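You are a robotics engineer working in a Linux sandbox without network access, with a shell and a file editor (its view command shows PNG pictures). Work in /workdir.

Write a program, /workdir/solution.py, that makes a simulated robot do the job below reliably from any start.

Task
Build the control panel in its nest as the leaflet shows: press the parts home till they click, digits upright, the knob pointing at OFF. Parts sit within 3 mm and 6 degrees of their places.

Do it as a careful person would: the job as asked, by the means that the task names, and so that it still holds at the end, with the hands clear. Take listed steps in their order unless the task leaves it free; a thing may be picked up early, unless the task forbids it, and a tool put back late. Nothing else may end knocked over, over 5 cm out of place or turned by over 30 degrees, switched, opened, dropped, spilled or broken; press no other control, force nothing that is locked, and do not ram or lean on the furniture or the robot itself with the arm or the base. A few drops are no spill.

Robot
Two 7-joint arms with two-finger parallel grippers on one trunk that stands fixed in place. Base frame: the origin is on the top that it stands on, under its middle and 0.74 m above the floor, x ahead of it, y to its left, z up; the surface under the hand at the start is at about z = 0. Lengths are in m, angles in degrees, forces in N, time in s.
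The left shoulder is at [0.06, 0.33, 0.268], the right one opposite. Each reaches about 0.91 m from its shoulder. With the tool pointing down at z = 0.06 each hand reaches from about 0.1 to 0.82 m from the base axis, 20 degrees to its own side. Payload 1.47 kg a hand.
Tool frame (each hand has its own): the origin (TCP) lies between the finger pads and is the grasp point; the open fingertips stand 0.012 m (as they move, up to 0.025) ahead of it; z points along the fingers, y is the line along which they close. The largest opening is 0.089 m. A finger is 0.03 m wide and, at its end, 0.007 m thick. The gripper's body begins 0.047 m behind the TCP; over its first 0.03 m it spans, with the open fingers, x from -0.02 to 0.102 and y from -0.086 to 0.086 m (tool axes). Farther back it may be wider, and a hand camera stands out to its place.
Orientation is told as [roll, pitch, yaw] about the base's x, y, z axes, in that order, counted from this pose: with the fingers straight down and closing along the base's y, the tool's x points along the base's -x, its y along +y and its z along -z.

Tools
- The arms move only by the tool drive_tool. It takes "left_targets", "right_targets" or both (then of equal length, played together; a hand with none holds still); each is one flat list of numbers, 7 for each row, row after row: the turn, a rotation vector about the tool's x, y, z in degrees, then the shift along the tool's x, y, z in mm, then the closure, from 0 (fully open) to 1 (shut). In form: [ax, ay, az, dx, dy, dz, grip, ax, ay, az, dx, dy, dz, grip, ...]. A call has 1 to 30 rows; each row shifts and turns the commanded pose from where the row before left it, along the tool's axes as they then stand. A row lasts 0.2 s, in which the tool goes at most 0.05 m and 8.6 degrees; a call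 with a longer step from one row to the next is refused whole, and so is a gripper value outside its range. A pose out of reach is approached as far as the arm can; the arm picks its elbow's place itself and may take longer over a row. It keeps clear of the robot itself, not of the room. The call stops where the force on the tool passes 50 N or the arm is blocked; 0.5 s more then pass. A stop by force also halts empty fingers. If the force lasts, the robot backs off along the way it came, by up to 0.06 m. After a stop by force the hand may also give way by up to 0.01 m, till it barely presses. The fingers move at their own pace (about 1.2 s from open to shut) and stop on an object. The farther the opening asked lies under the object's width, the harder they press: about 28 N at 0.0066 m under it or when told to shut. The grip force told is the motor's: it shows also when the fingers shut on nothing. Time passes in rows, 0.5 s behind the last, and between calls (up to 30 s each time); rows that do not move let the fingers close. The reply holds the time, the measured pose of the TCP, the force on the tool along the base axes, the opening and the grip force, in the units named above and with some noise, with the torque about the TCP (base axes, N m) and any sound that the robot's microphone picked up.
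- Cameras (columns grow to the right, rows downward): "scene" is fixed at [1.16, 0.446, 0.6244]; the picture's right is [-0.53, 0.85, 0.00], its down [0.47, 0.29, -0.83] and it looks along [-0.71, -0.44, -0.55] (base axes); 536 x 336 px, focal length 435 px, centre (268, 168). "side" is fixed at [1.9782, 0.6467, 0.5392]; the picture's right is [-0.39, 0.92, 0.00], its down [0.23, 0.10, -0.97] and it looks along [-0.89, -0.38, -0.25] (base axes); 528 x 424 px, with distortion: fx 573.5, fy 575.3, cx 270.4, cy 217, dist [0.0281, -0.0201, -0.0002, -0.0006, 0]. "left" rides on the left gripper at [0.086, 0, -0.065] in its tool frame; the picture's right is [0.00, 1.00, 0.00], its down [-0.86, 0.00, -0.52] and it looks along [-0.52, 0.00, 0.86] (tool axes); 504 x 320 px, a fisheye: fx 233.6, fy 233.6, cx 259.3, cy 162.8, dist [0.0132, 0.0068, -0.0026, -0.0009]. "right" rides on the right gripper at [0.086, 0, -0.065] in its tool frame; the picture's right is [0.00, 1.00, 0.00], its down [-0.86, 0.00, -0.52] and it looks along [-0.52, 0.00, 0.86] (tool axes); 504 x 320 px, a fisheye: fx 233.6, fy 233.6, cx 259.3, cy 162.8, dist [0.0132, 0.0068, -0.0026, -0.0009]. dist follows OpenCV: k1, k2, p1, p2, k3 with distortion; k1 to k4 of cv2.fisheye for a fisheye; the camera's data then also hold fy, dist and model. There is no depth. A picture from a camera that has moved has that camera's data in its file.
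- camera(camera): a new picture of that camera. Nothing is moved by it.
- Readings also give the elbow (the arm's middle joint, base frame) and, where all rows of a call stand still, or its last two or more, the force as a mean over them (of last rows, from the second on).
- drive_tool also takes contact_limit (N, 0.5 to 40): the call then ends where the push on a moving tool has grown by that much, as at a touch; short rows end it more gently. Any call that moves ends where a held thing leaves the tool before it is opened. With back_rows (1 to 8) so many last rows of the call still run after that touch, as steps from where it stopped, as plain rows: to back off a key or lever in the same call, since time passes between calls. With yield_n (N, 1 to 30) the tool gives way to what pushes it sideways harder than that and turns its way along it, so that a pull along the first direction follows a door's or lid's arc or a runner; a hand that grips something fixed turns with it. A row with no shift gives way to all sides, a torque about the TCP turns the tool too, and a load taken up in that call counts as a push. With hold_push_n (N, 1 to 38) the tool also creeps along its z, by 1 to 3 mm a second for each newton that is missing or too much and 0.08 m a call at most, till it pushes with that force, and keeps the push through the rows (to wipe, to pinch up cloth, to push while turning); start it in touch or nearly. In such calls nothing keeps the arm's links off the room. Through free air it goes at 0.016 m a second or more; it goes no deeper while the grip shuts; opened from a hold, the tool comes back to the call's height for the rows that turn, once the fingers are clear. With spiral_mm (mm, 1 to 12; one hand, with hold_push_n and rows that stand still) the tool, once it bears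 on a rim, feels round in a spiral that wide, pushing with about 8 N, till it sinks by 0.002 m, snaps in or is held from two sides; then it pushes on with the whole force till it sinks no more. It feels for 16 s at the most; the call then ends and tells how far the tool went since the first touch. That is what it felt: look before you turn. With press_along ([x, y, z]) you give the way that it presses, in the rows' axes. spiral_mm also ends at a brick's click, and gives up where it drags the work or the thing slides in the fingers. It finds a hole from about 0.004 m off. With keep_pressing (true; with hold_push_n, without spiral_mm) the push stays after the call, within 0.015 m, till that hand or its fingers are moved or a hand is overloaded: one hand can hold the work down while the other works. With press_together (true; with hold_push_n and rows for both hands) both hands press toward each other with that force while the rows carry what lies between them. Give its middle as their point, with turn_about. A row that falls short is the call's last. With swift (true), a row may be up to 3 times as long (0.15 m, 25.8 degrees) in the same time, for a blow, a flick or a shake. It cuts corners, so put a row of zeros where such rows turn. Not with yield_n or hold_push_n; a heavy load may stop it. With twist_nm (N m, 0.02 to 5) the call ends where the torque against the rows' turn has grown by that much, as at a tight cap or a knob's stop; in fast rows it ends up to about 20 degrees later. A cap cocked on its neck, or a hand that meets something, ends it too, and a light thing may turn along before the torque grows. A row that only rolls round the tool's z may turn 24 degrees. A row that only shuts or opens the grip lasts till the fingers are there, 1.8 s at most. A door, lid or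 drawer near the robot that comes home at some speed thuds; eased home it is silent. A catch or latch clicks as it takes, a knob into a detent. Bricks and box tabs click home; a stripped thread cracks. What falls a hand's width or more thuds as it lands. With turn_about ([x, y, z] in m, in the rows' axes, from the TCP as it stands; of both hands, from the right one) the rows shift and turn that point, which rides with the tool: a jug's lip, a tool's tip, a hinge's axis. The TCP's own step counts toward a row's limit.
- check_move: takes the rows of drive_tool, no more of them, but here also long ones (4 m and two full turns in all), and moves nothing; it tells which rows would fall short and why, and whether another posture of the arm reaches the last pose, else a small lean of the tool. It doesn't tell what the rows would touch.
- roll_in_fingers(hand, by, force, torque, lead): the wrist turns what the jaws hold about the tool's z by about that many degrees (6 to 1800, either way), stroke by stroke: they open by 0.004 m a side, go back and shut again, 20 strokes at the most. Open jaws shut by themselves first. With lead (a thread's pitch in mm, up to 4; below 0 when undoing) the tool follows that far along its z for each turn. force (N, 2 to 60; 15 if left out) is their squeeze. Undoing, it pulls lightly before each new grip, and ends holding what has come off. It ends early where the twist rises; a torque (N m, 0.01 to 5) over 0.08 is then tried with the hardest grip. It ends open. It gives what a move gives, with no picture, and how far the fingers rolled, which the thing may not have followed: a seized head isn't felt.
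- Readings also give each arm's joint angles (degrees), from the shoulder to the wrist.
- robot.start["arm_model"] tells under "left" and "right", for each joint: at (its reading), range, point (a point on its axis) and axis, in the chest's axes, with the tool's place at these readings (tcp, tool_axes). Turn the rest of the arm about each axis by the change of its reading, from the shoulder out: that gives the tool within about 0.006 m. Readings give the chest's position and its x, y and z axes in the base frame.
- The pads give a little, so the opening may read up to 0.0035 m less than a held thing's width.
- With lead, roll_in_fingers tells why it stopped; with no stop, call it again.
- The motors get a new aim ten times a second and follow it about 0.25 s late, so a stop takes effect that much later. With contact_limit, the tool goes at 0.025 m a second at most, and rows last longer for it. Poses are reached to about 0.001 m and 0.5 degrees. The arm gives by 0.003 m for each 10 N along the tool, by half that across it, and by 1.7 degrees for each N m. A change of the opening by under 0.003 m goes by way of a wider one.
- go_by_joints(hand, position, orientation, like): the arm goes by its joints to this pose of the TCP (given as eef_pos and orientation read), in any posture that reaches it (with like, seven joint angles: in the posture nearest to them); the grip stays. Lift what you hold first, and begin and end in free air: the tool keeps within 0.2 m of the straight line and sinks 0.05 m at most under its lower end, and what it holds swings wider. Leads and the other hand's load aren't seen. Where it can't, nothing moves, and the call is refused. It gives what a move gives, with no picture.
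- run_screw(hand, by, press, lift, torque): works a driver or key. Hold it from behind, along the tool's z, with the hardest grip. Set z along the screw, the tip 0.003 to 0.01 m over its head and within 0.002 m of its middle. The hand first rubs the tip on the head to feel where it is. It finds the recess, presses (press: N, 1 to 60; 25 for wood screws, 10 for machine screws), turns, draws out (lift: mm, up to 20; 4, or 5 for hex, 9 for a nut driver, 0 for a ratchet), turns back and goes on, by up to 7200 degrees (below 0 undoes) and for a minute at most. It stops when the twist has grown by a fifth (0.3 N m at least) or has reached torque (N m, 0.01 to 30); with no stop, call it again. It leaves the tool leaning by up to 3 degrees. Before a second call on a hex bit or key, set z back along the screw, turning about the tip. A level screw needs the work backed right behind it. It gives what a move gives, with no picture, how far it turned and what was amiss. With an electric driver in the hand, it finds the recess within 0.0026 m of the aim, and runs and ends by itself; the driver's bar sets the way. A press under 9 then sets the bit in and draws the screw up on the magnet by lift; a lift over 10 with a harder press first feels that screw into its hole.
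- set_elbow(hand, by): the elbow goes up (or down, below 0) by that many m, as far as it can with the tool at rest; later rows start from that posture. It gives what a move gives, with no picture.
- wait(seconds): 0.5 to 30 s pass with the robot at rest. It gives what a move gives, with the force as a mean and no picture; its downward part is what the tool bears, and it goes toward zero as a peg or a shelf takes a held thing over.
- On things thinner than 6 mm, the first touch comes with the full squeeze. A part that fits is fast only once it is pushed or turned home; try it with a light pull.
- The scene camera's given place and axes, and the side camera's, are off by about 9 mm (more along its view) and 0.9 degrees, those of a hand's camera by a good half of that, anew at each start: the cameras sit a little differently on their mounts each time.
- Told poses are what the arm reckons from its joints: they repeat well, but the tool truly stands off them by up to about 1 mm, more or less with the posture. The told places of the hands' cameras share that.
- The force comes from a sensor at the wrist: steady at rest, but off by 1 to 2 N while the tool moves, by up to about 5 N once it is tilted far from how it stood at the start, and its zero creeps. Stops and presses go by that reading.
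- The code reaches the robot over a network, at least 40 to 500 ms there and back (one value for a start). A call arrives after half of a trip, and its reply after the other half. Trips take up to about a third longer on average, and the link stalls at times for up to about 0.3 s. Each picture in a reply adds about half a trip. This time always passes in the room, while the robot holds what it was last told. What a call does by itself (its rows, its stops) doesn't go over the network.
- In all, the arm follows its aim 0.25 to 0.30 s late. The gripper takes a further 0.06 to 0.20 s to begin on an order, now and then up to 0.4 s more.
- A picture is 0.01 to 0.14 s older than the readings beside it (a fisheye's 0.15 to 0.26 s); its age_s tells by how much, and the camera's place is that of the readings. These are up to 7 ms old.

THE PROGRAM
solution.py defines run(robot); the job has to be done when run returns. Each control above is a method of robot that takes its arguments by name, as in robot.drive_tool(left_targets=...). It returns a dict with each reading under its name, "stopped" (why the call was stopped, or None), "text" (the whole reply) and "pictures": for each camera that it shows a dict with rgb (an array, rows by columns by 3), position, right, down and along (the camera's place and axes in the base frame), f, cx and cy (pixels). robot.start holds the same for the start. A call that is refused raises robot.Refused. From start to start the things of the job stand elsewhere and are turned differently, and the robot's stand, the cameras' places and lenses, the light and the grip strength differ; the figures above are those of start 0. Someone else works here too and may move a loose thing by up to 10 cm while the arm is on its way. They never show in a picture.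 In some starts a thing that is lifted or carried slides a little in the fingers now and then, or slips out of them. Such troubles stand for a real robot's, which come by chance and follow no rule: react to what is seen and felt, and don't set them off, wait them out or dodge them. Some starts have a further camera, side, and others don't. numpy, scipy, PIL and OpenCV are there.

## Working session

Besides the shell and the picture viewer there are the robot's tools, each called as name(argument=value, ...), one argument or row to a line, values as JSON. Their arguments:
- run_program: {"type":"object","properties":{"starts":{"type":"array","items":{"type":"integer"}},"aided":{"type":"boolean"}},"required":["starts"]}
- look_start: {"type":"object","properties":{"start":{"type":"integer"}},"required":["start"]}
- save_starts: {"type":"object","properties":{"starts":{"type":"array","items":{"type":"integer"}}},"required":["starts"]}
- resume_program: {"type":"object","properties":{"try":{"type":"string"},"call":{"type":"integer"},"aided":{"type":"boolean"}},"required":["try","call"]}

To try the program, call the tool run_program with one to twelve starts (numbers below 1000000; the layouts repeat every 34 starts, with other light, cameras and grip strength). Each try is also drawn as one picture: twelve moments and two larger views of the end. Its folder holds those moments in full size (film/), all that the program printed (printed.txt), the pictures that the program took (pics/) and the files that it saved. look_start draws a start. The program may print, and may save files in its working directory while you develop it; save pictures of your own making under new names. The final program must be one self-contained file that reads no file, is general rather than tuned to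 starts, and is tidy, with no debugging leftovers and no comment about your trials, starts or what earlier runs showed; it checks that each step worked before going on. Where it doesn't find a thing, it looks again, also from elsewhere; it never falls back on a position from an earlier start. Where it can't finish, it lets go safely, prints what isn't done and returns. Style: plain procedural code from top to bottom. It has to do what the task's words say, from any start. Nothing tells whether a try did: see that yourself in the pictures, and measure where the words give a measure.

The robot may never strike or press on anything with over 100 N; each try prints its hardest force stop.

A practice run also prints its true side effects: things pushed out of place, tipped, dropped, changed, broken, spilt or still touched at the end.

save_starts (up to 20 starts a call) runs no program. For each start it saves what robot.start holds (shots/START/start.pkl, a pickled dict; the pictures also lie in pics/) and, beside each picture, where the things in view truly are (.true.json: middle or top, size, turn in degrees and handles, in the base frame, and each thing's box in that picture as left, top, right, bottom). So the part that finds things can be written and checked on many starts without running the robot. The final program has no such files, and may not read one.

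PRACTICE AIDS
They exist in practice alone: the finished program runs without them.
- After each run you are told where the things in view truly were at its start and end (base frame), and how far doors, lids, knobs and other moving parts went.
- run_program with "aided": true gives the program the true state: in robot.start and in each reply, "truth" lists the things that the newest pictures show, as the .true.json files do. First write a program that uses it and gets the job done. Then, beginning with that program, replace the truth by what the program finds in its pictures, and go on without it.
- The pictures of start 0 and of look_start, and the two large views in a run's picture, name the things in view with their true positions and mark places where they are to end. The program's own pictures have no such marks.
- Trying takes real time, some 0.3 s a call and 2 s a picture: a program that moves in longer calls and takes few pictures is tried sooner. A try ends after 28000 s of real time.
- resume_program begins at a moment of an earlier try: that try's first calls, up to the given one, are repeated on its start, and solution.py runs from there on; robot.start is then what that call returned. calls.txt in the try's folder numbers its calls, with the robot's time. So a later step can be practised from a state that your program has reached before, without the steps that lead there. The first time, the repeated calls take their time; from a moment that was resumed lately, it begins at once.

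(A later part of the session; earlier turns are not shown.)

```bash
cd /workdir; cat src/50_finding.py src/60_moves.py
```

```text
# ------------------------------------------------------------------ finding things

CELL = 3.0
DECKS = {"nest": 12, "tray": 12.5, "housing": 3, "board": 3, "fascia": 12}
BENCH = np.moveaxis(np.mgrid[-120:1050:CELL, -720:720:CELL], 0, -1)


def cell_at(points):
    return tuple(np.clip(np.int32((points[..., :2] - BENCH[0, 0]) / CELL + 0.5), 0, np.array(BENCH.shape[:2]) - 1).T)


def near_nest(length, width):
    """The cells that are no farther than this from the nest's middle, along and across it."""
    return np.all(np.abs(local(known("nest").pose, np.dstack([BENCH, 0 * BENCH[..., 0]]))) < (length, width, 99), -1)


def map_of(views, floor):
    """The colours that the views show just above a floor round the nest, the steep and near views counting most."""
    points = np.dstack([BENCH, np.full(BENCH.shape[:2], floor + 14)])
    near = near_nest(560, 400) if known("nest") else np.s_[:]
    points, colours, total, weights = points[near], np.zeros(BENCH.shape[:2] + (len(COLOURS),), np.float32), 0, 1e-3
    for view in views:
        away = eye_of(view)[:3, 3] - points
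        clear = in_sight(view, points - 12 * away / away[..., 2:], job.things)
        weight = (clear * (300 * away[..., 2] / (away ** 2).sum(-1)) ** 2)[..., None]
        x, y = np.moveaxis(np.rint(project(view, points) * (weight > 0)).astype(int), -1, 0)
        total, weights = total + weight * view.colours[y, x], weights + weight
    colours[near] = total / weights
    return colours


def cells_under(thing):
    under = np.zeros(BENCH.shape[:2], np.uint8)
    for solid in thing.kind.solids:
        rim = carry(thing.pose, edges_of([solid], max(solid[2].max() / 30, 2))[0])
        if rim[:, 2].min() < 45:
            cv2.fillConvexPoly(under, cv2.convexHull(np.int32(np.rint((rim[:, 1::-1] - BENCH[0, 0, ::-1]) / CELL))), 1)
    return under > 0


def deck_heights():
    """For each cell the height at which a fallen part would come to lie."""
    return np.max([cells_under(thing) * (thing.pose[2, 3] + DECKS[thing.name]) for thing in job.things if thing.name in DECKS], 0)


def spots_of(kind, colours, count):
    """Merits and rough poses of the patches on a map that have a kind's colours and size, the best first."""
    shade = colours[..., [np.bincount(kind.colours).argmax()] if kind.large else np.unique(kind.colours)].sum(-1)
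    span = np.arange(-(kind.size[0] // (2 * CELL)) - 8, kind.size[0] // (2 * CELL) + 9) * CELL
    points = np.dstack(np.meshgrid(span, span, [0], indexing="ij"))
    prisms = [(is_round, centre * (1, 1, 0), half + (0, 0, 99)) for is_round, centre, half in kind.solids]
    yaws, merits = range(0, 180, 4 if kind.large else 30), []
    for yaw in yaws:
        gap = gap_to(prisms, local(turn("z", yaw), points) + kind.middle)
        inside, rim = gap < 0, (gap > 4) & (gap < 14)
        merits.append(cv2.filter2D(shade, -1, inside / inside.sum() - (0.6 if kind.large else 1.5) * rim / rim.sum()))
    merit, spots = np.max(merits, 0), []
    while len(spots) < count and merit.max() > 0.2:
        cell = np.unravel_index(merit.argmax(), merit.shape)
        spots.append((merit[cell], shift(*BENCH[cell]) @ turn("z", yaws[np.argmax([each[cell] for each in merits])])))
        merit[norm(BENCH - BENCH[cell], axis=-1) < max(kind.size[0] / 3, 14)] = 0
    return spots


def best_views(thing, views):
    """The views that show the most of a thing from the nearest."""
    skin = carry(thing.pose, thing.kind.skin)
    merits = np.array([in_sight(view, skin, all_but(thing)) @ norm(skin - eye_of(view)[:3, 3], axis=1) ** -2.0
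                       for view in views])
    return [views[index] for index in np.argsort(-merits)[:6 if thing.kind.large else 4] if merits[index]]


def annealed(merit, poses, spread, rounds):
    """Looks round the given poses, in ever smaller random steps, for the one of most merit."""
    best, spread = np.array(poses), np.r_[spread[:3], np.radians(spread[3:])]
    for scale in np.geomspace(1, 0.15, rounds):
        tried = np.vstack([best, nudged(np.resize(best, (90, 4, 4)), dice.normal(size=(90, 6)) * spread * scale)])
        best = tried[np.argsort(-merit(tried))[:6]]
    return best[0]


def made_out(name, poses, spread, views):
    """The thing that fits the views best near the given poses, with its agreement and how crisply its edges show."""
    kind, slack = KINDS[name], FREE if spread[2] else FLAT
    thing = thing_at(name, poses[len(poses) // 2])
    thing.views = best_views(thing, views)
    rough = annealed(lambda tried: agreement(kind, tried, thing.views, job.things), poses, spread, 7 if spread[2] else 3)
    thing.pose = fitted(kind, rough, thing.views, job.things, slack)
    thing.score = agreement(kind, thing.pose[None], thing.views, job.things)[0]
    thing.crispness = np.hstack([0] + [edge_errors(view, kind, thing.pose, job.things, 2)[3] for view in thing.views]).mean()
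    return thing


def guesses_at(name, spot, views):
    """What a part would be if it lay at a spot, in each way that it can lie."""
    kind = KINDS[name]
    if kind.large:
        spread = (4, 4, 4, 5, 5, 1.5) if name in PERCHED else (3, 3, 0, 0, 0, 1.5)
        return [made_out(name, [spot @ turn("z", yaw) @ shift(x) @ rests_of(kind)[0] for x in range(-30, 31, 3)], spread, views)
                for yaw in range(0, kind.period, 180)]
    return [made_out(name, [spot @ turn("z", yaw) @ rest for yaw in range(0, 360, 15)], (2.5, 2.5, 0, 0, 0, 8), views)
            for rest in rests_of(kind)]


def settle_pose(part):
    """Works out from its outline and shading in the close views how a small part lies."""
    kind, centre, floor, found = part.kind, middle_of(part), lowest_of(part), []
    patches = [patch_of(view, centre, norm(kind.size) / 2 + 5, floor) for view in part.views]
    for rest in rests_of(kind):
        poses = [shift(*centre[:2], floor) @ turn("z", yaw) for yaw in range(0, 360, 12)]
        found.append(annealed(lambda tried: resemblance(kind, tried @ rest, patches), poses, (2, 2, 0, 0, 0, 15), 5) @ rest)
    return found, resemblance(kind, np.array(found), patches), agreement(kind, np.array(found), part.views, job.things)


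def missing(name):
    return (PARTS + ["nest", "tray", "rack", "rack"]).count(name) - sum(thing.name == name for thing in job.things)


def known(name):
    return next((thing for thing in job.things if thing.name == name), None)


def detect(names, on_decks=False):
    """Adds those of the named things that are missing and that the views show on the table, or on the large things."""
    names = [name for name in names if missing(name)]
    if not names:
        return
    floor = deck_heights() if on_decks else np.zeros(BENCH.shape[:2])
    large, colours, guesses = KINDS[names[0]].large, map_of(job.views, floor), []
    for thing in job.things:
        if not (on_decks and thing.name in DECKS):
            colours[cells_under(thing)] = 0.5 * (large and (thing.name in PERCHED or names[0] in PERCHED))
    for name in names:
        for merit, spot in spots_of(KINDS[name], colours, missing(name) + 3):
            for guess in guesses_at(name, shift(z=floor[cell_at(spot[:3, 3])] + 10 * (name in PERCHED)) @ spot, job.views):
                guess.merit = guess.score + (0.6 if large else merit + guess.crispness + 0.05 * (tilt_of(guess.pose) < 1))
                guesses.append(guess)
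    for guess in sorted(guesses, key=lambda guess: -guess.merit - (guess.name in GAUDY)):
        others = [thing for thing in job.things if not large or guess.name == "rack" and thing.name not in PERCHED]
        if guess.merit > 1.05 and missing(guess.name) and room_round(guess, others) > -2.5:
            job.things.append(guess)


# ------------------------------------------------------------------ moving

JOINT_STEP = np.array([2.5, 2.5, 3, 3, 5, 5, 9])
VIEW_LEANS = [(0, 0)] + list(product((25, 50), range(0, 360, 45)))


class Hitch(Exception):
    """A step did not work."""


def note(reply):
    job.read.update(reply)
    job.heard += " ".join(line for line in reply["text"].splitlines() if line.startswith("heard"))
    return reply


def told_tool(hand):
    return pose_of(1000 * np.array(job.read[hand + "_eef_pos"]), turn("xyz", job.read[hand + "_orientation"]) @ DOWN)


def tool_pose(hand):
    return pose_of(job.offset[hand]) @ told_tool(hand)


def joints_of(hand):
    return np.array(job.read[hand + "_joint angles"])


def opening_of(hand):
    return 1000 * job.read[hand + "_width"]


def drive(hand, goal, opening=None, pace=25.0, rest=0, **options):
    """Moves the tool in a straight line, about pace mm a row, and then rests for so many rows."""
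    if opening is not None:
        job.closure[hand] = float(np.clip(1 - opening / WIDEST, 0, 1))
    start = tool_pose(hand)
    way = difference(start, goal)
    count = min(int(max(norm(way[:3]) / pace, np.degrees(norm(way[3:])) / 8)) + 1, 30 - rest)
    poses = [nudged(start, way * min(index / count, 1)) for index in range(count + rest + 1)]
    rows = []
    for here, there in zip(poses, poses[1:]):
        step = difference(np.eye(4), inv(here) @ there)
        rows += np.r_[np.degrees(step[3:]), step[:3], job.closure[hand]].round(4).tolist()
    return note(job.robot.drive_tool(**{hand + "_targets": rows}, **options))


def aim(hand, goal):
    """Moves the tool to a pose in free air and corrects what its joints leave over."""
    for _ in range(3):
        if drive(hand, goal, rest=2)["stopped"]:
            raise Hitch(f"the {hand} hand was stopped")
        if norm(difference(tool_pose(hand), goal)[:2]) < 0.3:
            return


def feel_to(hand, goal, pace):
    """Moves the tool gently toward a pose till it is there, bears on something or hears a snap."""
    for _ in range(4):
        before = tool_pose(hand)
        stopped = drive(hand, goal, pace=pace, contact_limit=5)["stopped"]
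        if not stopped or "snap" in job.heard or min(norm(difference(tool_pose(hand), pose)[:3]) for pose in (before, goal)) < 1.5:
            return


def swing(hand, joints):
    """Goes to a posture by the joints, in several goes where the shoulder turns far or the robot finds no way."""
    start, goal = joints_of(hand), link_poses(hand, joints)[0, -1]
    angles = Rotation.from_matrix((goal @ DOWN)[:3, :3]).as_euler("xyz", degrees=True)
    reply = None
    if abs(joints[0] - start[0]) < 55:
        with suppress(job.robot.Refused):
            reply = note(job.robot.go_by_joints(hand=hand, position=((goal[:3, 3] - job.offset[hand]) / 1000).tolist(),
                                                orientation=angles.tolist(), like=joints.tolist()))
    if not reply and norm(difference(tool_pose(hand), goal) * (1, 1, 1, 100, 100, 100)) < 90:
        reply = drive(hand, goal)
    if not reply:
        swing(hand, (start + joints) / 2)
        swing(hand, joints)
    elif reply["stopped"]:
        raise Hitch(f"the {hand} arm was stopped on its way")


def hand_room(hand, tool):
    """The least gap round a hand and its load, which also keep above the height of the loose parts."""
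    bodies, load = [gripper_at(tool, opening_of(hand))], job.held[hand]
    if load:
        bodies.append(thing_at(load.name, tool @ load.in_hand))
    return min(min(room_round(body, all_but(load) + [IDLE_ARM[hand]]), lowest_of(body) - 40) for body in bodies)


def is_free(hand, a, b, ends):
    """Whether the way between two postures has ample room. Near the ends (posture, room) of a route less will do."""
    joints = np.linspace(a, b, int((np.abs(b - a) / JOINT_STEP).max()) + 2)
    needed = np.min([np.minimum(room - 2 + (np.abs(joints - end) / JOINT_STEP).max(1), AMPLE - 4) for end, room in ends], 0)
    return (np.all(arm_room(hand, joints) > needed)
            and all(hand_room(hand, tool) > need for tool, need in zip(link_poses(hand, joints)[:, -1], needed)))


def route_between(hand, start, goal):
    """Postures that lead freely from start to goal. Where need be, random branches grow from both till they meet."""
    ends = [(end, min(arm_room(hand, end)[0], hand_room(hand, link_poses(hand, end)[0, -1]))) for end in (start, goal)]
    trees, route = ([[start]], [[goal]]), [start, goal] * int(is_free(hand, start, goal, ends))
    for attempt in range(1500):
        if route:
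            break
        own, other = trees[attempt % 2], trees[1 - attempt % 2]
        branch = own[dice.integers(len(own))]
        twig = (branch[-1] + (other[0][0] - branch[-1]) * dice.uniform(0, 0.7, 7) * (1, 0.3, 1, 1, 1, 1, 1)
                + dice.normal((0, -2, 0, 0, 0, 0, 0), 3) * JOINT_STEP)
        if in_range(twig, 5) and is_free(hand, twig, branch[-1], ends):
            own.append(branch + [twig])
            nearest = min(other, key=lambda branch: norm((branch[-1] - twig) / JOINT_STEP))
            if is_free(hand, nearest[-1], twig, ends):
                route = (own[-1] + nearest[::-1])[::-1 if attempt % 2 else 1]
    for index in range(len(route) - 2, 0, -1):
        if is_free(hand, route[index - 1], route[index + 1], ends):
            del route[index]
    return route[1:]


def travel(hand, goal):
    """Takes the arm to a posture, with the other arm parked."""
    if np.any(goal != PARKED[hand]):
        park(OTHER[hand])
    if not (route := route_between(hand, joints_of(hand), goal)):
        raise Hitch(f"the {hand} arm finds no free way")
    for joints in route:
        swing(hand, joints)


def park(hand):
    if np.abs(joints_of(hand) - PARKED[hand]).max() > 15:
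        travel(hand, PARKED[hand])


def look(hand):
    note(job.robot.wait(seconds=0.5))
    job.views.append(view_of(hand, job.robot.camera(camera=hand)["pictures"][hand], told_tool(hand), opening_of(hand)))
    return job.views[-1]


def look_at(point, distance, across=(0, 0, 0)):
    """Takes a view of a point from about above, from a place that is easy to reach and new.

    The picture's width is turned toward the direction across.
    """
    options, earlier = [], np.reshape([eye_of(view)[:3, 3] for view in job.views], (-1, 3))
    for hand, yaw, (lean, bearing), farther in product(SIDE, range(0, 360, 45), VIEW_LEANS, (0, 70)):
        bearing += np.degrees(np.arctan2(*(point - SHOULDER[hand])[1::-1]))
        eye = shift(*point) @ turn("yz", (lean, bearing)) @ shift(z=distance + farther) @ turn("z", yaw) @ DOWN
        tool = eye @ turn("x", -8) @ inv(CAMERA)
        cost = (4 * np.sum(unit(point - earlier) @ eye[:3, 2] > 0.92) + lean / 15 + farther / 25
                + 6 * np.abs(across @ eye[:3, 1:3]).sum() - SIDE[hand] * point[1] / 300)
        options += [(cost + awkwardness(joints) + np.abs(joints - joints_of(hand)).max() / 100, hand, joints, eye)
                    for joints in postures(hand, tool)[:2]]
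    for _, hand, joints, eye in sorted(options, key=lambda option: option[0]):
        blocked = any(hidden_by(KINDS[name].solids, local(pose, eye[:3, 3]), local(pose, [point]), 0) for name, pose in STAND)
        if not blocked and arm_room(hand, joints)[0] > AMPLE and hand_room(hand, link_poses(hand, joints)[0, -1]) >= AMPLE:
            travel(hand, joints)
            return look(hand)
```

```bash
cd /workdir; cat src/70_survey.py src/75_grips.py
```

```text
# ------------------------------------------------------------------ taking stock

def look_round():
    """Views the bench from high up between the arms. The elbows are drawn in first, away from the wall."""
    for hand in sorted(SIDE, key=lambda hand: abs(told_tool(hand)[1, 3])):
        swing(hand, np.array([15, -10, 0, 100, 0, 90, joints_of(hand)[6]]))
    for hand, side in SIDE.items():
        for x, y, z, yaw, pitch in ((480, 120, 240, 20, 0), (440, 160, 210, 105, 25), (370, 80, 200, 180, 20),
                                    (360, 80, 200, 270, 0), (460, 60, 210, 280, 25), (460, 60, 230, 200, 0)):
            travel(hand, postures(hand, shift(x, side * y, z) @ turn("yz", (pitch, side * yaw)) @ DOWN)[0])
            look(hand)


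def find_nest():
    """Finds the nest and the other large things, and learns from their edges how the cameras are mounted."""
    for reaches in (np.geomspace(10, 3, 10), np.geomspace(4, 1.5, 5)):
        del job.things[len(STAND):]
        for name in ("board", "nest", "fascia", "housing", "tray"):
            detect([name])
        calibrate(job.views, job.things[len(STAND):], reaches)


def find_leaflet(nest):
    """The leaflet stands behind the nest and leans back. Its foot is the front of a wide pale patch."""
    pale = map_of(job.views, -14)[..., list(COLOURS).index("pale")]
    strip = np.array(list(product(range(-255, 256, 10), range(-15, 16, 6), [0])))
    signs = np.where((np.abs(strip[:, 0]) < 210) & (strip[:, 1] > 0), 1, -1)
    feet = [nest @ shift(x, y) @ turn("z", yaw)
            for x, y, yaw in product(range(-150, 151, 10), range(250, 410, 4), np.arange(-9, 9.1, 1.5))]
    merits = [signs @ pale[cell_at(carry(foot, strip))] for foot in feet]
    return thing_at("leaflet", feet[np.argmax(merits)] @ turn("x", 60))


def take_stock():
    look_round()
    find_nest()
    if not known("nest"):
        raise Hitch("the nest is not to be seen")
    nest, large = known("nest").pose, job.things[len(STAND):]
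    stand_ins = [thing_at("leaflet", nest @ shift(x, 280) @ turn("x", 60)) for x in (-70, 70)]
    job.things += [thing_at("wall and meter", nest)] + stand_ins
    for x, y in ((0, 230), (340, 150), (-340, 150), (340, -190), (-340, -190)):
        look_at(carry(nest, (x, y, 0)), 300)
    job.things = all_but(*stand_ins)
    for thing in loose(["housing", "board", "fascia"]):
        job.things = all_but(thing)
        job.things.append(max(guesses_at(thing.name, thing.pose, job.views), key=lambda guess: guess.score))
    calibrate(job.views, loose([thing.name for thing in large]), (3, 2, 2, 1.5, 1.5, 1.5))
    job.things.append(find_leaflet(nest))
    detect(["rack"])
    detect(SMALL_PARTS)


def drop_views():
    """Keeps of the views only where they showed the bare table."""
    job.bare |= map_of(job.views, -12)[..., 0] > 0.4
    job.views = []


def restock():
    """Looks at the racks and at what else the large parts have been hiding."""
    drop_views()
    for x in (-260, -120, 120, 260):
        look_at(carry(known("nest").pose, (x, 120, 0)), 260)
    job.things = all_but(*loose(["rack"]))
    detect(["rack"])
    detect(SMALL_PARTS)
    LOG("STOCK", stock())


def loose(names):
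    return [thing for thing in job.things if thing.name in names and not thing.seated]


def forget(part):
    job.things = all_but(part)
    job.last_seen[part.name] = middle_of(part)


def search(name):
    """Looks over the bench, beginning where the part was seen last, till it shows."""
    nest = known("nest").pose
    first = job.last_seen.get(name, nest[:3, 3]) * (1, 1, 0)
    places = [first, first] + list(carry(nest, list(product(range(-400, 401, 200), (-200, 0, 200), [0]))))
    for count, place in enumerate(sorted(places, key=lambda place: norm(place - first))):
        look_at(place, 240)
        for on_decks in [False] * (count > 0) + [True] * (count > 2 and not KINDS[name].large):
            detect([name], on_decks)
            if loose([name]):
                LOG("  found", [(pp(t.pose), round(t.merit, 2)) for t in loose([name])], on_decks)
                return
    raise Hitch(f"no {name} is to be seen")


def mark_on(part, pose):
    """Where the mark on a part's top lies in the part's frame, were it in this pose, and how plainly it shows."""
    points = part.kind.size * dice.uniform((-0.5, -0.5, 1), (0.5, 0.5, 1), (3000, 3))
    points = points[gap_to(part.kind.solids, points - (0, 0, 5)) < -2.5]
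    weights, plainness = np.full(len(points), 1e-9), 0
    for view in part.views:
        facing = max(unit(eye_of(view)[:3, 3] - middle_of(part)) @ pose[:3, 2] - 0.15, 0)
        seen = in_sight(view, carry(pose, points))
        strength = sample(view.rgb, project(view, carry(pose, points))) @ TINTS[part.name]
        glow = seen * np.maximum(strength - np.median(strength), 0)
        weights += facing * glow ** 2
        plainness += facing * seen.mean() * min(glow.max() / 12 - 1, 1)
    return weights @ points / weights.sum(), plainness


def read_mark(part):
    """Settles by its mark which way round a part is."""
    if part.name != "display":
        turned = part.pose @ shift(z=part.kind.size[2]) @ turn("x", 180)
        part.pose = max(part.pose, turned, key=lambda pose: mark_on(part, pose)[1])
    x, y, _ = mark_on(part, part.pose)[0]
    part.pose = part.pose @ turn("z", 180 * (x > 0) if part.name == "display" else np.degrees(np.arctan2(-x, y)))


def is_gone(thing):
    """Whether the views show a thing's place well, and it isn't there."""
    views = [view for view in job.views if in_sight(view, carry(thing.pose, thing.kind.skin), all_but(thing)).mean() > 0.7]
    return views and agreement(thing.kind, thing.pose[None], views, all_but(thing))[0] < 0.2


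def examine(part):
    """Takes a close look at a part and its neighbours. Returns the part as it is now seen."""
    name, place, large = part.name, middle_of(part), part.kind.large
    drop_views()
    for _ in range(2):
        look_at(place, 210 if large else 170, part.pose[:3, 0] * large)
    gone = [thing for thing in loose(PARTS) if thing is not part and gap_between(part, thing, 120) < 120 and is_gone(thing)]
    for thing in gone + [part]:
        forget(thing)
    if large:
        part = max(guesses_at(name, part.pose, job.views), key=lambda guess: guess.score)
        job.things += [part] * int(part.score > 0.55)
    detect([name], not large and deck_heights()[cell_at(place)] > 0 and lowest_of(part) > 2)
    for thing in gone:
        detect([thing.name])
        LOG("  gone", thing.name, pp(thing.pose), missing(thing.name))
    part = next((thing for thing in loose([name]) if norm((middle_of(thing) - place)[:2]) < 14), None)
    if not part:
        raise Hitch(f"the {name} is not where it was")
    if name in TINTS:
        read_mark(part)
    return part


# ------------------------------------------------------------------ planning how to hold a part

HOVER = 65.0
UP = np.array([0.0, 0.0, 1.0])
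# How a part is held while it is put in: the tool's turn (0 closes along y), the fingertips' place, the width there.
FITTING_GRIPS = {
    "housing": (0, (0, 0, 12), 58), "board": (90, (-17.5, 6, 8), 22), "buzzer": (90, (0, -4, 9), 14),
    "relay": (90, (0, -4, 12), 16), "display": (90, (0, -4, 11), 44), "ring": (90, (0, 0, 15), 42),
    "fascia": (0, (0, 0, 7), 58), "grey button": (0, (0, 0, 10), 14), "green button": (0, (0, 0, 10), 15),
    "red button": (0, (0, 0, 10), 14), "window": (90, (0, 2, 5.5), 50), "knob": (0, (0, 0, 8), 35)}
HANDLES = {"board": box(-17.5, 8, 22, 20, 3, 20.5)}
PAD = np.array(list(product(range(-15, 16), [0], range(-15, 1))))


def grip_at(tips, width, cost, **more):
    """A grip is the tool's pose in the part's frame."""
    return SimpleNamespace(tool=tips @ shift(z=-finger_tip(width)), width=width, cost=cost, **more)


def bite_of(kind, tips, width):
    """How far inside their rims the pads touch a part."""
    touch = np.all([gap_to(kind.solids, carry(tips, PAD + (0, y, 0))) < 0.05 for y in (-width / 2, width / 2)], 0)
    return (np.minimum(15 - np.abs(PAD[:, 0]), -PAD[:, 2]) * touch).max()


def fitting_grips(part):
    """The grips for putting a part in: either way round, and a little to the side."""
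    yaw, place, width = FITTING_GRIPS[part.name]
    grips = []
    for aside, more in product((0, -1, 1, -2, 2), range(0, 360, 30 if part.name == "knob" else 180)):
        tips = pose_of(place) @ turn("z", yaw + more) @ shift(aside * (12 if width == 58 else 4.5)) @ DOWN
        if bite_of(part.kind, tips, width) >= 4:
            grips.append(grip_at(tips, width, abs(aside)))
    return grips


def moving_grips(part):
    """Grips for laying a part elsewhere, each with the pose it is laid in. A tipped part is turned toward upright."""
    kind, axis, tipped = part.kind, np.abs(part.pose[2, :3]).argmax(), round(tilt_of(part.pose) / 90)
    _, centre, half = HANDLES.get(part.name, (False, kind.middle, kind.size / 2))
    up, side = np.eye(3)[axis] * np.sign(part.pose[2, axis]), np.eye(3)[axis - 1]
    foot = pose_of(centre - half[axis] * up, np.c_[np.cross(side, up), side, up])
    spins = [foot @ turn("z", spin) @ inv(foot) for spin in range(0, 90, 15 if kind.solids[0][0] and axis == 2 else 90)]
    grips = []
    offsets = range(-60, 61, 20) if half[0] > 100 else range(-12, 13, 2 if tipped else 4)
    for yaw, tilt, offset, height in product(range(0, 360, 90), range(-60, 61, 15), offsets, (1.3, 3, 6, 10)):
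        width, leaning = 2 * half[axis - 1 - yaw // 90 % 2], turn("yz", (tilt, yaw))
        rise = height + 15 * abs(leaning[2, 0]) - offset * leaning[2, 0]
        tips = foot @ shift(z=rise) @ leaning @ shift(offset) @ DOWN
        if width > 70 or (bite := bite_of(kind, tips, width)) < 4:
            continue
        for flip in ((0,), (0, 90, -90), (0, 60, -60, 75, -75))[tipped]:
            laid = turn("y", tilt + flip) @ DOWN @ inv(tips)
            under = lowest_of(thing_at(part.name, laid))
            drop = max(under + 1 + 15 * abs(np.sin(np.radians(tilt + flip))), 0) * bool(flip)
            if abs(tilt + flip) <= 60 and drop < 9 and not (abs(flip) == 90 and tilt_of(laid) > 1):
                laid = shift(*-carry(laid, kind.middle)[:2], drop - under) @ laid
                cost = abs(tilt) / 15 + abs(offset) / 8 + 20 / bite + 2 / height + drop / 2 + 30 * (tipped and not flip)
                grips += [grip_at(spin @ tips, width, cost, laid=laid @ inv(spin)) for spin in spins]
    return grips


def access(hand, part, pose, grip):
    """How a hand comes at a part in this pose with this grip and what that costs, or None if it can't."""
    tool, others = pose @ grip.tool, all_but(part) + [IDLE_ARM[hand]]
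    way = unit(UP - tool[2, 1] * tool[:3, 1] - 0.5 * tool[:3, 2])
    path = [shift(*distance * way) @ tool for distance in (0, 10, 28, HOVER)]
    if not len(low := postures(hand, tool)[:6]) or lowest_of(gripper_at(tool, grip.width)) < 0.8:
        return None
    tight = min(room_round(gripper_at(step, grip.width), others, 8) for step in path[:2])
    if tight < 0.8 or not len(high := postures(hand, path[-1])):
        return None
    high = high[np.abs(high - low[:, None]).max(2).argmin(1)]
    rooms = np.minimum(arm_room(hand, low), arm_room(hand, high))
    costs = np.maximum(awkwardness(low), awkwardness(high)) / 2 + np.maximum(25 - rooms, 0) / 5
    costs[(rooms < 5) | (np.abs(high - low).max(1) > 40)] = np.inf
    if costs.min() == np.inf:
        return None
    room, opening = -np.inf, WIDEST
    others += [thing_at(part.name, pose)] * int(part.kind.large)
    for play in (8, 5, 3, 1.5):
        if room < play:
            gap = min(room_round(gripper_at(step, grip.width + 2 * play), others, play) for step in path)
            room, opening = max((room, opening), (min(gap, tight), grip.width + 2 * play))
    if room < 0.8:
        return None
    failures = sum(norm(difference(tool, failed) * (1, 1, 1, 30, 30, 30)) < 15 for failed in job.failed)
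    return SimpleNamespace(hand=hand, grip=grip, pose=pose, way=way, opening=opening, joints=high[costs.argmin()],
                           cost=costs.min() + 6 / room - 0.75 + 4 * failures)


def cheapest_first(part, options):
    """Yields the accesses for options (cost, hand, pose, grip) by their whole cost, working out as few as it can."""
    queue = sorted((option[0], index, None) for index, option in enumerate(options))
    while queue:
        cost, index, found = heappop(queue)
        _, hand, pose, grip = options[index]
        if found:
            yield found
        elif found := access(hand, part, pose, grip):
            heappush(queue, (cost + found.cost, index, found))


def plan_to_fit(part, seat):
    """The accesses for taking a part and for putting it straight into its seat, or None."""
    puts = [access(hand, part, seat, grip) for hand in SIDE for grip in fitting_grips(part) if tilt_of(part.pose) < 40]
    options = [(put.cost + put.grip.cost, put.hand, part.pose @ turn("z", spin), put.grip)
               for put in puts if put for spin in range(0, 360, part.kind.period or 15)]
    take = next(cheapest_first(part, options), None)
    return take and (take, access(take.hand, part, seat, take.grip))


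def free_spots(part, hand):
    """Costs and poses of bare places near a part and in easy reach, for a small part of both hands."""
    taken = np.any([cells_under(thing) for thing in all_but(part)] + [~job.bare, BENCH[..., 0] < 60], 0)
    room = CELL * cv2.distanceTransform(np.uint8(~taken), cv2.DIST_L2, 5) - part.kind.size[1] / 2
    effort = norm(BENCH - part.pose[:2, 3], axis=-1) / 300
    for each in [hand] if part.kind.large else SIDE:
        effort += np.maximum(np.abs(norm(BENCH - SHOULDER[each][:2], axis=-1) - 460) - 130, 0) / 25
    spots, span = [], int(part.kind.size[0] / 2 / CELL)
    for yaw in range(0, 180, 15):
        end = np.int32((span - part.kind.size[1] / 3 / CELL) * turn("z", yaw)[1::-1, 0])
        line = cv2.line(np.zeros((2 * span + 1,) * 2, np.uint8), span - end, span + end, 1)
        cost = effort + 100 / np.clip(cv2.erode(room, line), 1, 100)
        for _ in range(8):
            cell = np.unravel_index(cost.argmin(), cost.shape)
            spots += [(cost[cell] + dice.uniform(), shift(*BENCH[cell]) @ turn("z", yaw + more)) for more in (0, 180)]
            cost[norm(BENCH - BENCH[cell], axis=-1) < 50] = np.inf
    return spots


def plan_to_move(part):
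    """The accesses for taking a part and for laying it on a free spot, or None."""
    spots = {hand: free_spots(part, hand) for hand in SIDE}
    options = [(grip.cost, hand, part.pose, grip) for grip in moving_grips(part) for hand in SIDE]
    for take in islice(cheapest_first(part, options), 12):
        laid = turn("z", -yaw_of(take.grip.laid)) @ take.grip.laid
        goals = [(cost, thing_at(part.name, spot @ laid)) for cost, spot in spots[take.hand]]
        puts = [(cost + 2 * goal.pose[0, 2], take.hand, goal.pose, take.grip)
                for cost, goal in goals if room_round(goal, all_but(part)) > 8]
        if put := next(cheapest_first(part, puts), None):
            return take, put
    return None
```

```bash
cd /workdir; cat src/80_handling.py src/xbase.py; cat tmp/lib.py tmp/t6.py tmp/ed.py tmp/s.py; nproc; free -g; df -h /workdir
```

```text
# ------------------------------------------------------------------ handling a part

def above(tool, access, distance):
    return shift(*distance * access.way) @ tool


def let_go(access):
    """Opens the fingers and draws the hand back."""
    hand = access.hand
    drive(hand, tool_pose(hand), access.opening, rest=2)
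    if part := job.held[hand]:
        part.pose, job.held[hand] = tool_pose(hand) @ part.in_hand, None
    drive(hand, above(tool_pose(hand), access, HOVER), pace=12)


def pick_up(part, take):
    hand, width, others = take.hand, take.grip.width, all_but(part)
    travel(hand, take.joints)
    drive(hand, tool_pose(hand), take.opening, rest=2)
    view, pose, slack = look(hand), take.pose, (5, 5, 0.001, 0.001, 0.001, 1)
    if part.kind.large:
        pose, slack = fitted(part.kind, pose, part.views + [view], others, FREE), (5, 5, 0.5, 0.5, 0.5, 2)
    pose = fitted(part.kind, pose, [view], others, slack)
    LOG("  hover", dd(take.pose, pose), agreement(part.kind, pose[None], [view], others), err(part, pose))
    if agreement(part.kind, pose[None], [view], others)[0] < 0.55 * part.score:
        raise Hitch(f"the {part.name} is no longer where it was")
    goal, job.heard = pose @ take.grip.tool, ""
    aim(hand, above(goal, take, 28))
    feel_to(hand, goal, 5)
    if norm(difference(tool_pose(hand), goal)[:3]) < 2.5:
        drive(hand, tool_pose(hand), width - 8, rest=3)
    LOG("  grip", dd(goal, tool_pose(hand)), round(opening_of(hand) - width, 1))
    if abs(opening_of(hand) - width) > 1.5:
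        job.failed.append(goal)
        let_go(take)
        raise Hitch(f"the fingers did not close on the {part.name}")
    part.in_hand, job.held[hand] = inv(tool_pose(hand)) @ pose, part
    part.in_hand[1, 3] = inv(take.grip.tool)[1, 3]
    drive(hand, above(tool_pose(hand), take, HOVER), pace=10)


def check_grip(part, access):
    hand = access.hand
    if opening_of(hand) < access.grip.width - 4:
        part.pose, job.held[hand], job.views = tool_pose(hand) @ part.in_hand, None, []
        forget(part)
        drive(hand, shift(z=20) @ tool_pose(hand), rest=8)
        raise Hitch(f"the {part.name} slipped out of the fingers")


def bring_over(part, put):
    """Carries a part to above its goal and looks how it now sits in the fingers."""
    check_grip(part, put)
    travel(put.hand, put.joints)
    view, tool = look(put.hand), tool_pose(put.hand)
    check_grip(part, put)
    pose = fitted(part.kind, tool @ part.in_hand, [view], (), (1, 1, 0.3, 0.2, 2, 3), tool)
    LOG("  in hand", dd(part.in_hand, inv(tool) @ pose), agreement(part.kind, pose[None], [view], ()), err(part, pose))
    part.pose, part.in_hand = pose, inv(tool) @ pose
    return view


def lay_down(part, put):
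    bring_over(part, put)
    goal, job.heard = put.pose @ inv(part.in_hand), ""
    drive(put.hand, above(goal, put, 25))
    feel_to(put.hand, shift(z=-0.5) @ goal, 2)
    check_grip(part, put)
    LOG("  laid", dd(goal, tool_pose(put.hand)), job.read[put.hand + "_wrist_force"])
    let_go(put)


def seat_pose(seat):
    """A seat's pose, reckoned from the topmost large part that is in place."""
    base = job.built[-1]
    return base.pose @ inv(dict(SEATS).get(base.name, np.eye(4))) @ seat


def press_home(part, put, seat, spiral):
    """Lowers a part into its seat and presses it. Tells whether it clicked or, if it has no catch, went down fully."""
    hand, base = put.hand, job.built[-1]
    view = bring_over(part, put)
    before = base.pose
    base.pose = fitted(base.kind, base.pose, [view], all_but(base), (5, 5, 0.1, 0.05, 0.05, 2))
    goal, job.heard = seat_pose(seat) @ inv(part.in_hand), ""
    aim(hand, shift(z=30) @ goal)
    feel_to(hand, shift(z=-3) @ goal, 3)
    LOG("  base", dd(before, base.pose)[[0, 1, 5]], "touch", dd(goal, tool_pose(hand))[:3], job.read[hand + "_wrist_force"], job.heard)
    for push in (12, 20):
        check_grip(part, put)
        high = tool_pose(hand)[2, 3] > goal[2, 3] + 1.3
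        if "snap" not in job.heard:
            drive(hand, tool_pose(hand), rest=6, hold_push_n=push, **({"spiral_mm": spiral} if high else {}))
            LOG("  press", high, dd(goal, tool_pose(hand))[:3], job.read[hand + "_wrist_force"], job.heard, (job.read["stopped"] or "")[30:70])
        if "snap" in job.heard or part.name in SILENT and tool_pose(hand)[2, 3] < goal[2, 3] + 1.3:
            return True
    return False


def put_in(part, put, seat):
    for spiral in (3, 5):
        if press_home(part, put, seat, spiral):
            break
        drive(put.hand, above(tool_pose(put.hand), put, HOVER), pace=10)
    else:
        raise Hitch(f"the {part.name} won't go home")
    let_go(put)
    view = look(put.hand)
    part.pose = fitted(part.kind, seat_pose(seat), [view], all_but(part))
    LOG("  seated", dd(seat_pose(seat), part.pose)[[0, 1, 5]], agreement(part.kind, part.pose[None], [view], all_but(part)), job.heard, err(part, part.pose))
    part.seated = True
    if part.kind.large:
        job.built.append(part)


def transfer(part, take, put, seat=None):
    """Takes a part to its seat, or else to a free spot. If that fails on the way, it goes back where it lay."""
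    pick_up(part, take)
    try:
        lay_down(part, put) if seat is None else put_in(part, put, seat)
    finally:
        if job.held[take.hand]:
            lay_down(part, take)


def in_the_way(part, goal):
    """The loose parts that lie on a part or on its seat."""
    lifted = thing_at(part.name, shift(z=12) @ part.pose)
    return [other for other in loose(PARTS) if other is not part and (
        gap_between(other, goal) < 8 or gap_between(other, lifted) < -1 and middle_of(other)[2] > middle_of(part)[2])]


def fit(name, seat):
    """Does one step of the leaflet. Where the part can't go straight in, it or a neighbour is first laid elsewhere."""
    neighbours = []
    for _ in range(16):
        try:
            if not loose([name]):
                search(name)
            goal = thing_at(name, seat_pose(seat))
            part = max(loose([name]), key=lambda part: room_round(part, all_but(part)) - tilt_of(part.pose) + dice.uniform(0, 5))
            blockers, neighbours = neighbours or in_the_way(part, goal), []
            part = examine(dice.choice(blockers) if blockers else part)
            LOG(part.name.upper(), pp(part.pose), round(part.score, 2), round(part.crispness, 2), round(getattr(part, "merit", 0), 2), round(job.read["time"]), err(part, part.pose))
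            if not blockers and (plan := plan_to_fit(part, goal.pose)):
                return transfer(part, *plan, seat)
            if plan := plan_to_move(part):
                LOG("MOVE", part.name, plan[0].hand, pp(plan[0].pose @ plan[0].grip.tool), "->", pp(plan[1].pose @ plan[1].grip.tool))
                transfer(part, *plan)
            else:
                neighbours = [other for other in loose(PARTS) if other is not part and gap_between(part, other, 45) < 45]
                LOG("HITCH", "stuck", [other.name for other in neighbours])
        except (Hitch, job.robot.Refused) as hitch:
            LOG("HITCH", hitch)
            if any(job.held.values()):
                raise
    raise Hitch(f"the {name} could not be put in")


def begin(robot):
    pictures = robot.start["pictures"]
    job.robot, job.read, job.heard = robot, dict(robot.start), ""
    job.things, job.views, job.failed, job.last_seen = [thing_at(*each) for each in STAND], [], [], {}
    job.held, job.closure = dict.fromkeys(SIDE), dict.fromkeys(SIDE, 0.0)
    job.bare = np.zeros(BENCH.shape[:2], bool)
    job.offset = {hand: np.zeros(3) for hand in SIDE}
    job.mount = {hand: inv(told_tool(hand)) @ told_pose(pictures[hand]) for hand in SIDE}
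    job.table = {hand: table_tone(pictures[hand]) for hand in SIDE}


def run(robot):
    begin(robot)
    take_stock()
    LOG("STOCK", stock())
    job.built = [known("nest")]
    for name, seat in SEATS:
        fit(name, seat)
        if name in PERCHED:
            restock()
    for hand in SIDE:
        park(hand)


import pickle,time,os,traceback
np.set_printoptions(suppress=True,linewidth=200,precision=2)
PICS=[]; SPENT={}
def pp(T): return f"{T[:3,3].round(1)} yaw {yaw_of(T):.1f} tilt {tilt_of(T):.1f}"
def dd(a,b): d=difference(a,b); return np.r_[d[:3],np.degrees(d[3:])].round(1)
HITCHES=[]; MAXH=6; LOGF=[]
NAMES={'panel housing':'housing','circuit board':'board','light ring':'ring','relay':'relay','display module':'display','buzzer':'buzzer','fascia':'fascia','red power button':'red button','grey option button':'grey button','green start button':'green button','display window':'window','program knob':'knob'}
def err(part,pose):
    m=carry(pose,part.kind.middle); T=[t for t in job.robot.truth or [] if NAMES.get(t['name'])==part.name]
    if not T: return ''
    t=min(T,key=lambda t:norm(1000*np.array(t['centre'])-m))
    return f"| true {(1000*np.array(t['centre'])-m).round(1)} tilt {t['tilt']}/{tilt_of(pose):.0f}"+(f" yaw {wrapped(t['yaw']-yaw_of(pose),180):.0f}" if part.kind.period else '')
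def stock(): return ' '.join(f"{t.name[:5]}{middle_of(t)[:2].round().astype(int)}{tilt_of(t.pose):.0f}:{getattr(t,'merit',t.score):.2f}" for t in loose(PARTS+['rack','tray']))+' missing '+str([n for n in set(PARTS) if missing(n)])
def LOG(*a):
    if not LOGF: LOGF.append(open('log.txt','w'))
    if a[0]=='HITCH': HITCHES.append(str(a[1]))
    print(f"{job.robot.n}/{len(PICS)}",' '.join(str(x) for x in a).replace('   ',' ').replace('  ',' ').replace('[ ','['),flush=True,file=LOGF[0])
    if len(HITCHES)>MAXH: raise SystemError('too many')
def state(): return pickle.dumps(dict(mount=job.mount,offset=job.offset,things=[{k:v for k,v in vars(t).items() if k not in('kind','views')} for t in job.things],held={h:t and t.name for h,t in job.held.items()}))
_look=look
def look(c):
    v=_look(c); p=dict(v.lens); p['tag']=''; p['cam']=c; p['truth']=job.robot.truth; p['state']=state(); p['n']=job.robot.n
    p['S']={k:x for k,x in job.read.items() if k!='pictures'}; v.index=len(PICS)
    PICS.append(p); return v
class Spy:
    def __init__(s,r): s.r=r; s.truth=None; s.n=0; s.start=r.start; s.Refused=r.Refused; s.log=open('trace.txt','w')
    def call(s,n,k):
        try: return getattr(s.r,n)(**k)
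        except s.Refused as e: print(s.n,'REFUSED',n,e,np.round(k.get('like',0)),file=s.log,flush=True); raise
    def __getattr__(s,n):
        def f(**k):
            s.n+=1; t0=wall(); x=s.call(n,k); T=SPENT.setdefault(n,[0,0]); T[0]+=1; T[1]+=wall()-t0
            if n=='camera': s.truth=x.get('truth')
            else:
                h=k.get('hand') or ('left' if 'left_targets' in k else 'right')
                if n!='wait': print(s.n,n[:5],h[0],{a:b for a,b in k.items() if np.isscalar(b) and a!='hand'},np.round(1000*np.array(x[h+'_eef_pos']),1),x[h+'_orientation'],'w',round(1000*x[h+'_width'],1),'F',x[h+'_wrist_force'],np.round(x[h+'_joint angles']).astype(int),x['stopped'] or '',[l for l in x['text'].split('\n') if not l.startswith(('left','right','time','chest','stopped'))] or '',file=s.log,flush=True)
            return x
        return f
def dump():
    pickle.dump(PICS,open('pics.pkl','wb'))
    pickle.dump({k:(v if k!='pictures' else {h:v[h] for h in SIDE}) for k,v in job.robot.start.items()},open('start.pkl','wb'))
_run=run
def run(robot):
    try: _run(Spy(robot))
    except Exception as e: traceback.print_exc(file=open('error.txt','w')); print('ERROR',repr(e)[:100])
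    dump(); print('seated',sum(t.seated for t in job.things),'hitches',len(HITCHES),'cpu',round(time.process_time()))
import sys,glob,pickle,time,os
os.environ['OMP_NUM_THREADS']='1'; os.environ['OPENBLAS_NUM_THREADS']='1'
sys.path.insert(0,'/workdir/tmp')
for f in sorted(glob.glob('/workdir/src/[0-9]*.py')): exec(compile(open(f).read(),f,'exec'))
cv2.setNumThreads(1)
from show import mont
import truth as TR
np.set_printoptions(suppress=True,linewidth=200,precision=2)
NAMES={'panel housing':'housing','circuit board':'board','light ring':'ring','relay':'relay','display module':'display','buzzer':'buzzer','fascia':'fascia','red power button':'red button','grey option button':'grey button','green start button':'green button','display window':'window','program knob':'knob'}
def truethings(L):
    out=[]
    for t in L:
        n=NAMES.get(t['name'])
        if n: out.append(thing_at(n,pose_of(1000*np.array(t['centre']))@turn('z',t['yaw'])@pose_of(-KINDS[n].middle))); out[-1].tilt=t['tilt']
    return out
def reset(s):
    d=pickle.load(open(f'/workdir/shots/{s}/start.pkl','rb')) if isinstance(s,int) else s
    job.read=dict(d); job.things=[]; job.views=[]
    job.mount={h:inv(told_tool(h))@told_pose(d['pictures'][h]) for h in SIDE}; job.offset={h:np.zeros(3) for h in SIDE}
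    job.table={h:table_tone(d['pictures'][h]) for h in SIDE}; job.held={h:None for h in SIDE}; job.failed=[]; job.bare=np.ones(BENCH.shape[:2],bool)
def views_of(d,idx=None):
    V=[]
    for i,p in enumerate(pickle.load(open(d+'/pics.pkl','rb'))):
        if idx is not None and i not in idx: continue
        job.read=p['S']; v=view_of(p['cam'],p,told_tool(p['cam']),1000*p['S'][p['cam']+'_width']); v.tag=p['tag']; V.append(v)
    return V
def draw(things,v,sc=3,crop=None,gamma=0.8):
    im=cv2.resize((255*(v.rgb/255)**gamma).astype('u1'),None,fx=sc,fy=sc,interpolation=cv2.INTER_CUBIC)
    for t in things:
        P=edge_errors(v,t.kind,t.pose,[o for o in things if o is not t],2)[0]
        for u in project(v,P):
            x,y=np.round((u+0.5)*sc-0.5).astype(int); im[y:y+1+(sc>2),x:x+1+(sc>2)]=(255,0,255)
    if crop: im=im[max(0,int(crop[1]*sc)):int(crop[3]*sc),max(0,int(crop[0]*sc)):int(crop[2]*sc)]
    return im
def pp(T): return f"{T[:3,3].round(1)} yaw {yaw_of(T):.1f} tilt {tilt_of(T):.1f}"
def dd(a,b): d=difference(a,b); return np.r_[d[:3],np.degrees(d[3:])].round(2)
def LOG(*a): print(*a)
def load_run(d):
    global PICS
    d=glob.glob(f'/workdir/runs/{d}*')[0] if not d.startswith('runs') else d
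    reset(pickle.load(open(d+'/start.pkl','rb'))); PICS=pickle.load(open(d+'/pics.pkl','rb')); job.last_seen={}
def pic(i,state=True):
    p=PICS[i]; job.read=p['S']
    if state:
        S=pickle.loads(p['state']); job.mount=S['mount']; job.offset=S['offset']
        job.things=[SimpleNamespace(kind=KINDS[t['name']],views=[],**t) for t in S['things']]
    return view_of(p['cam'],p,told_tool(p['cam']),1000*p['S'][p['cam']+'_width'])
def sheet(idx,cols=3,sc=1,crop=None,model=True,out='tmp/a.jpg'):
    I=[]
    for i in idx:
        v=pic(i); im=np.ascontiguousarray(draw(job.things[4:] if model else [],v,sc,crop)); cv2.putText(im,str(i),(3,14),0,.5,(255,255,0),1); I.append(im)
    while len(I)%cols: I.append(0*I[0])
    cv2.imwrite(out,np.vstack([np.hstack(I[k:k+cols]) for k in range(0,len(I),cols)])[...,::-1],[1,92])
def why(hand,part,pose,grip):
    tool, others = pose @ grip.tool, all_but(part) + [IDLE_ARM[hand]]
    way = unit(UP - tool[2, 1] * tool[:3, 1] - 0.5 * tool[:3, 2])
    path = [shift(*distance * way) @ tool for distance in (0, 10, 28, HOVER)]
    low=postures(hand,tool)[:6]; high=postures(hand,path[-1])
    o=f"low {len(low)} high {len(high)} "
    o+=str([(t.name,round(g,1)) for t in others if (g:=min(gap_between(gripper_at(s,grip.width+3),t) for s in path))<1])
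    if len(low): o+=f" {low[0].round()} room {arm_room(hand,low).round()}"
    if len(high): o+=f" hi room {arm_room(hand,high[:3]).round()}"
    return o

def ortho(views,F,x0,x1,y0,y1,z,sc=1.5):
    x,y=np.meshgrid(np.arange(x0,x1,1/sc),np.arange(y1,y0,-1/sc)); P=carry(F,np.dstack([x,y,0*x+z])); S=0; W=1e-20
    for v in views:
        a=eye_of(v)[:3,3]-P; w=(in_sight(v,P)*(300*a[...,2]/(a**2).sum(-1))**12)[...,None]; S=S+w*sample(v.rgb,project(v,P)); W=W+w
    return np.uint8(np.clip(S/W,0,255))
# close looks (pairs of successive views with empty hands aimed at a small part) against the truth
exec(open('tmp/lib.py').read())
import re
def cases(d):
  for l in open(d+'/log.txt'):
    m=re.match(r'\d+/(\d+) (?:([A-Z ]+) \[|HITCH the (.*) is not where)',l)
    if m and (n:=(m[2] or m[3]).lower()) in SMALL_PARTS: yield int(m[1]),n
def one(d):
  load_run(d); out=[]
  for i,n in cases(d):
    T=[t for t in truethings(PICS[i-1]['truth'] or []) if t.name==n]
    if not T: continue
    job.views=[pic(i-2),pic(i-1)]
    off=lambda t:sum(norm(project(v,middle_of(t)[None])-(259,130)) for v in job.views)
    t=min(T,key=off)
    if off(t)>110 or (t.tilt<10 and i%int(sys.argv[2])): continue
    job.things=all_but(min(loose([n]),key=off))
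    p=max(guesses_at(n,shift(*middle_of(t)[:2]+dice.normal(0,2,2)),job.views),key=lambda g:g.score+g.crispness); t0=time.time()
    if not p.views: out.append(f"{d[14:]},{i} NOVIEW"); continue
    F,r,a=settle_pose(p); b=F[np.argmax(2*r+a)]; e=norm(carry(b,p.kind.middle)-middle_of(t))
    out.append(f"{d[14:]},{i} {n[:4]} {t.tilt}: "+' '.join(f"{100*x:.0f}/{100*y:.0f}" for x,y in zip(r,a))+f" e{e:.1f}"+' WRONG'*int(abs(tilt_of(b)-t.tilt)>20))
  return ' | '.join(out)
from multiprocessing import Pool
print(*Pool(2).map(one,sorted(glob.glob('runs/'+sys.argv[1])),1),sep='\n')
def sub(f,a,b):
    import glob
    f=glob.glob('/workdir/src/'+f+'*')[0] if f[0].isdigit() else f
    s=open(f).read(); assert s.count(a)==1,(f,a,s.count(a)); open(f,'w').write(s.replace(a,b))
def func(f,name,text):
    """replace (or append) a top-level function"""
    import glob,re
    f=glob.glob('/workdir/src/'+f+'*')[0]; s=open(f).read()
    m=re.search(r'^def '+name+r'\(.*?(?=^\S|\Z)',s,re.S|re.M); text=text.strip('\n')+'\n\n\n' if text else ''
    open(f,'w').write(s[:m.start()]+text+s[m.end():] if m else s+text)
# s.py run:i,i,i run:i ... -> sheet with the model drawn
exec(open('tmp/lib.py').read()); I=[]
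for spec in sys.argv[1:]:
    run,idx=spec.split(':'); load_run(run)
    for i in map(int,idx.split(',')):
        v=pic(i); im=np.ascontiguousarray(draw(job.things[4:],v,1,(60,0,460,270))); cv2.putText(im,f"{run[9:]}:{i}",(3,14),0,.5,(255,255,0),1); I.append(im)
while len(I)%3: I.append(0*I[0])
cv2.imwrite('tmp/a.jpg',np.vstack([np.hstack(I[k:k+3]) for k in range(0,len(I),3)])[...,::-1],[1,92])
2
               total        used        free      shared  buff/cache   available
Mem:               3           0           3           0           0           3
Swap:              0           0           0
Filesystem      Size  Used Avail Use% Mounted on
/dev/vda        252G  3.5G   78G   5% /
```

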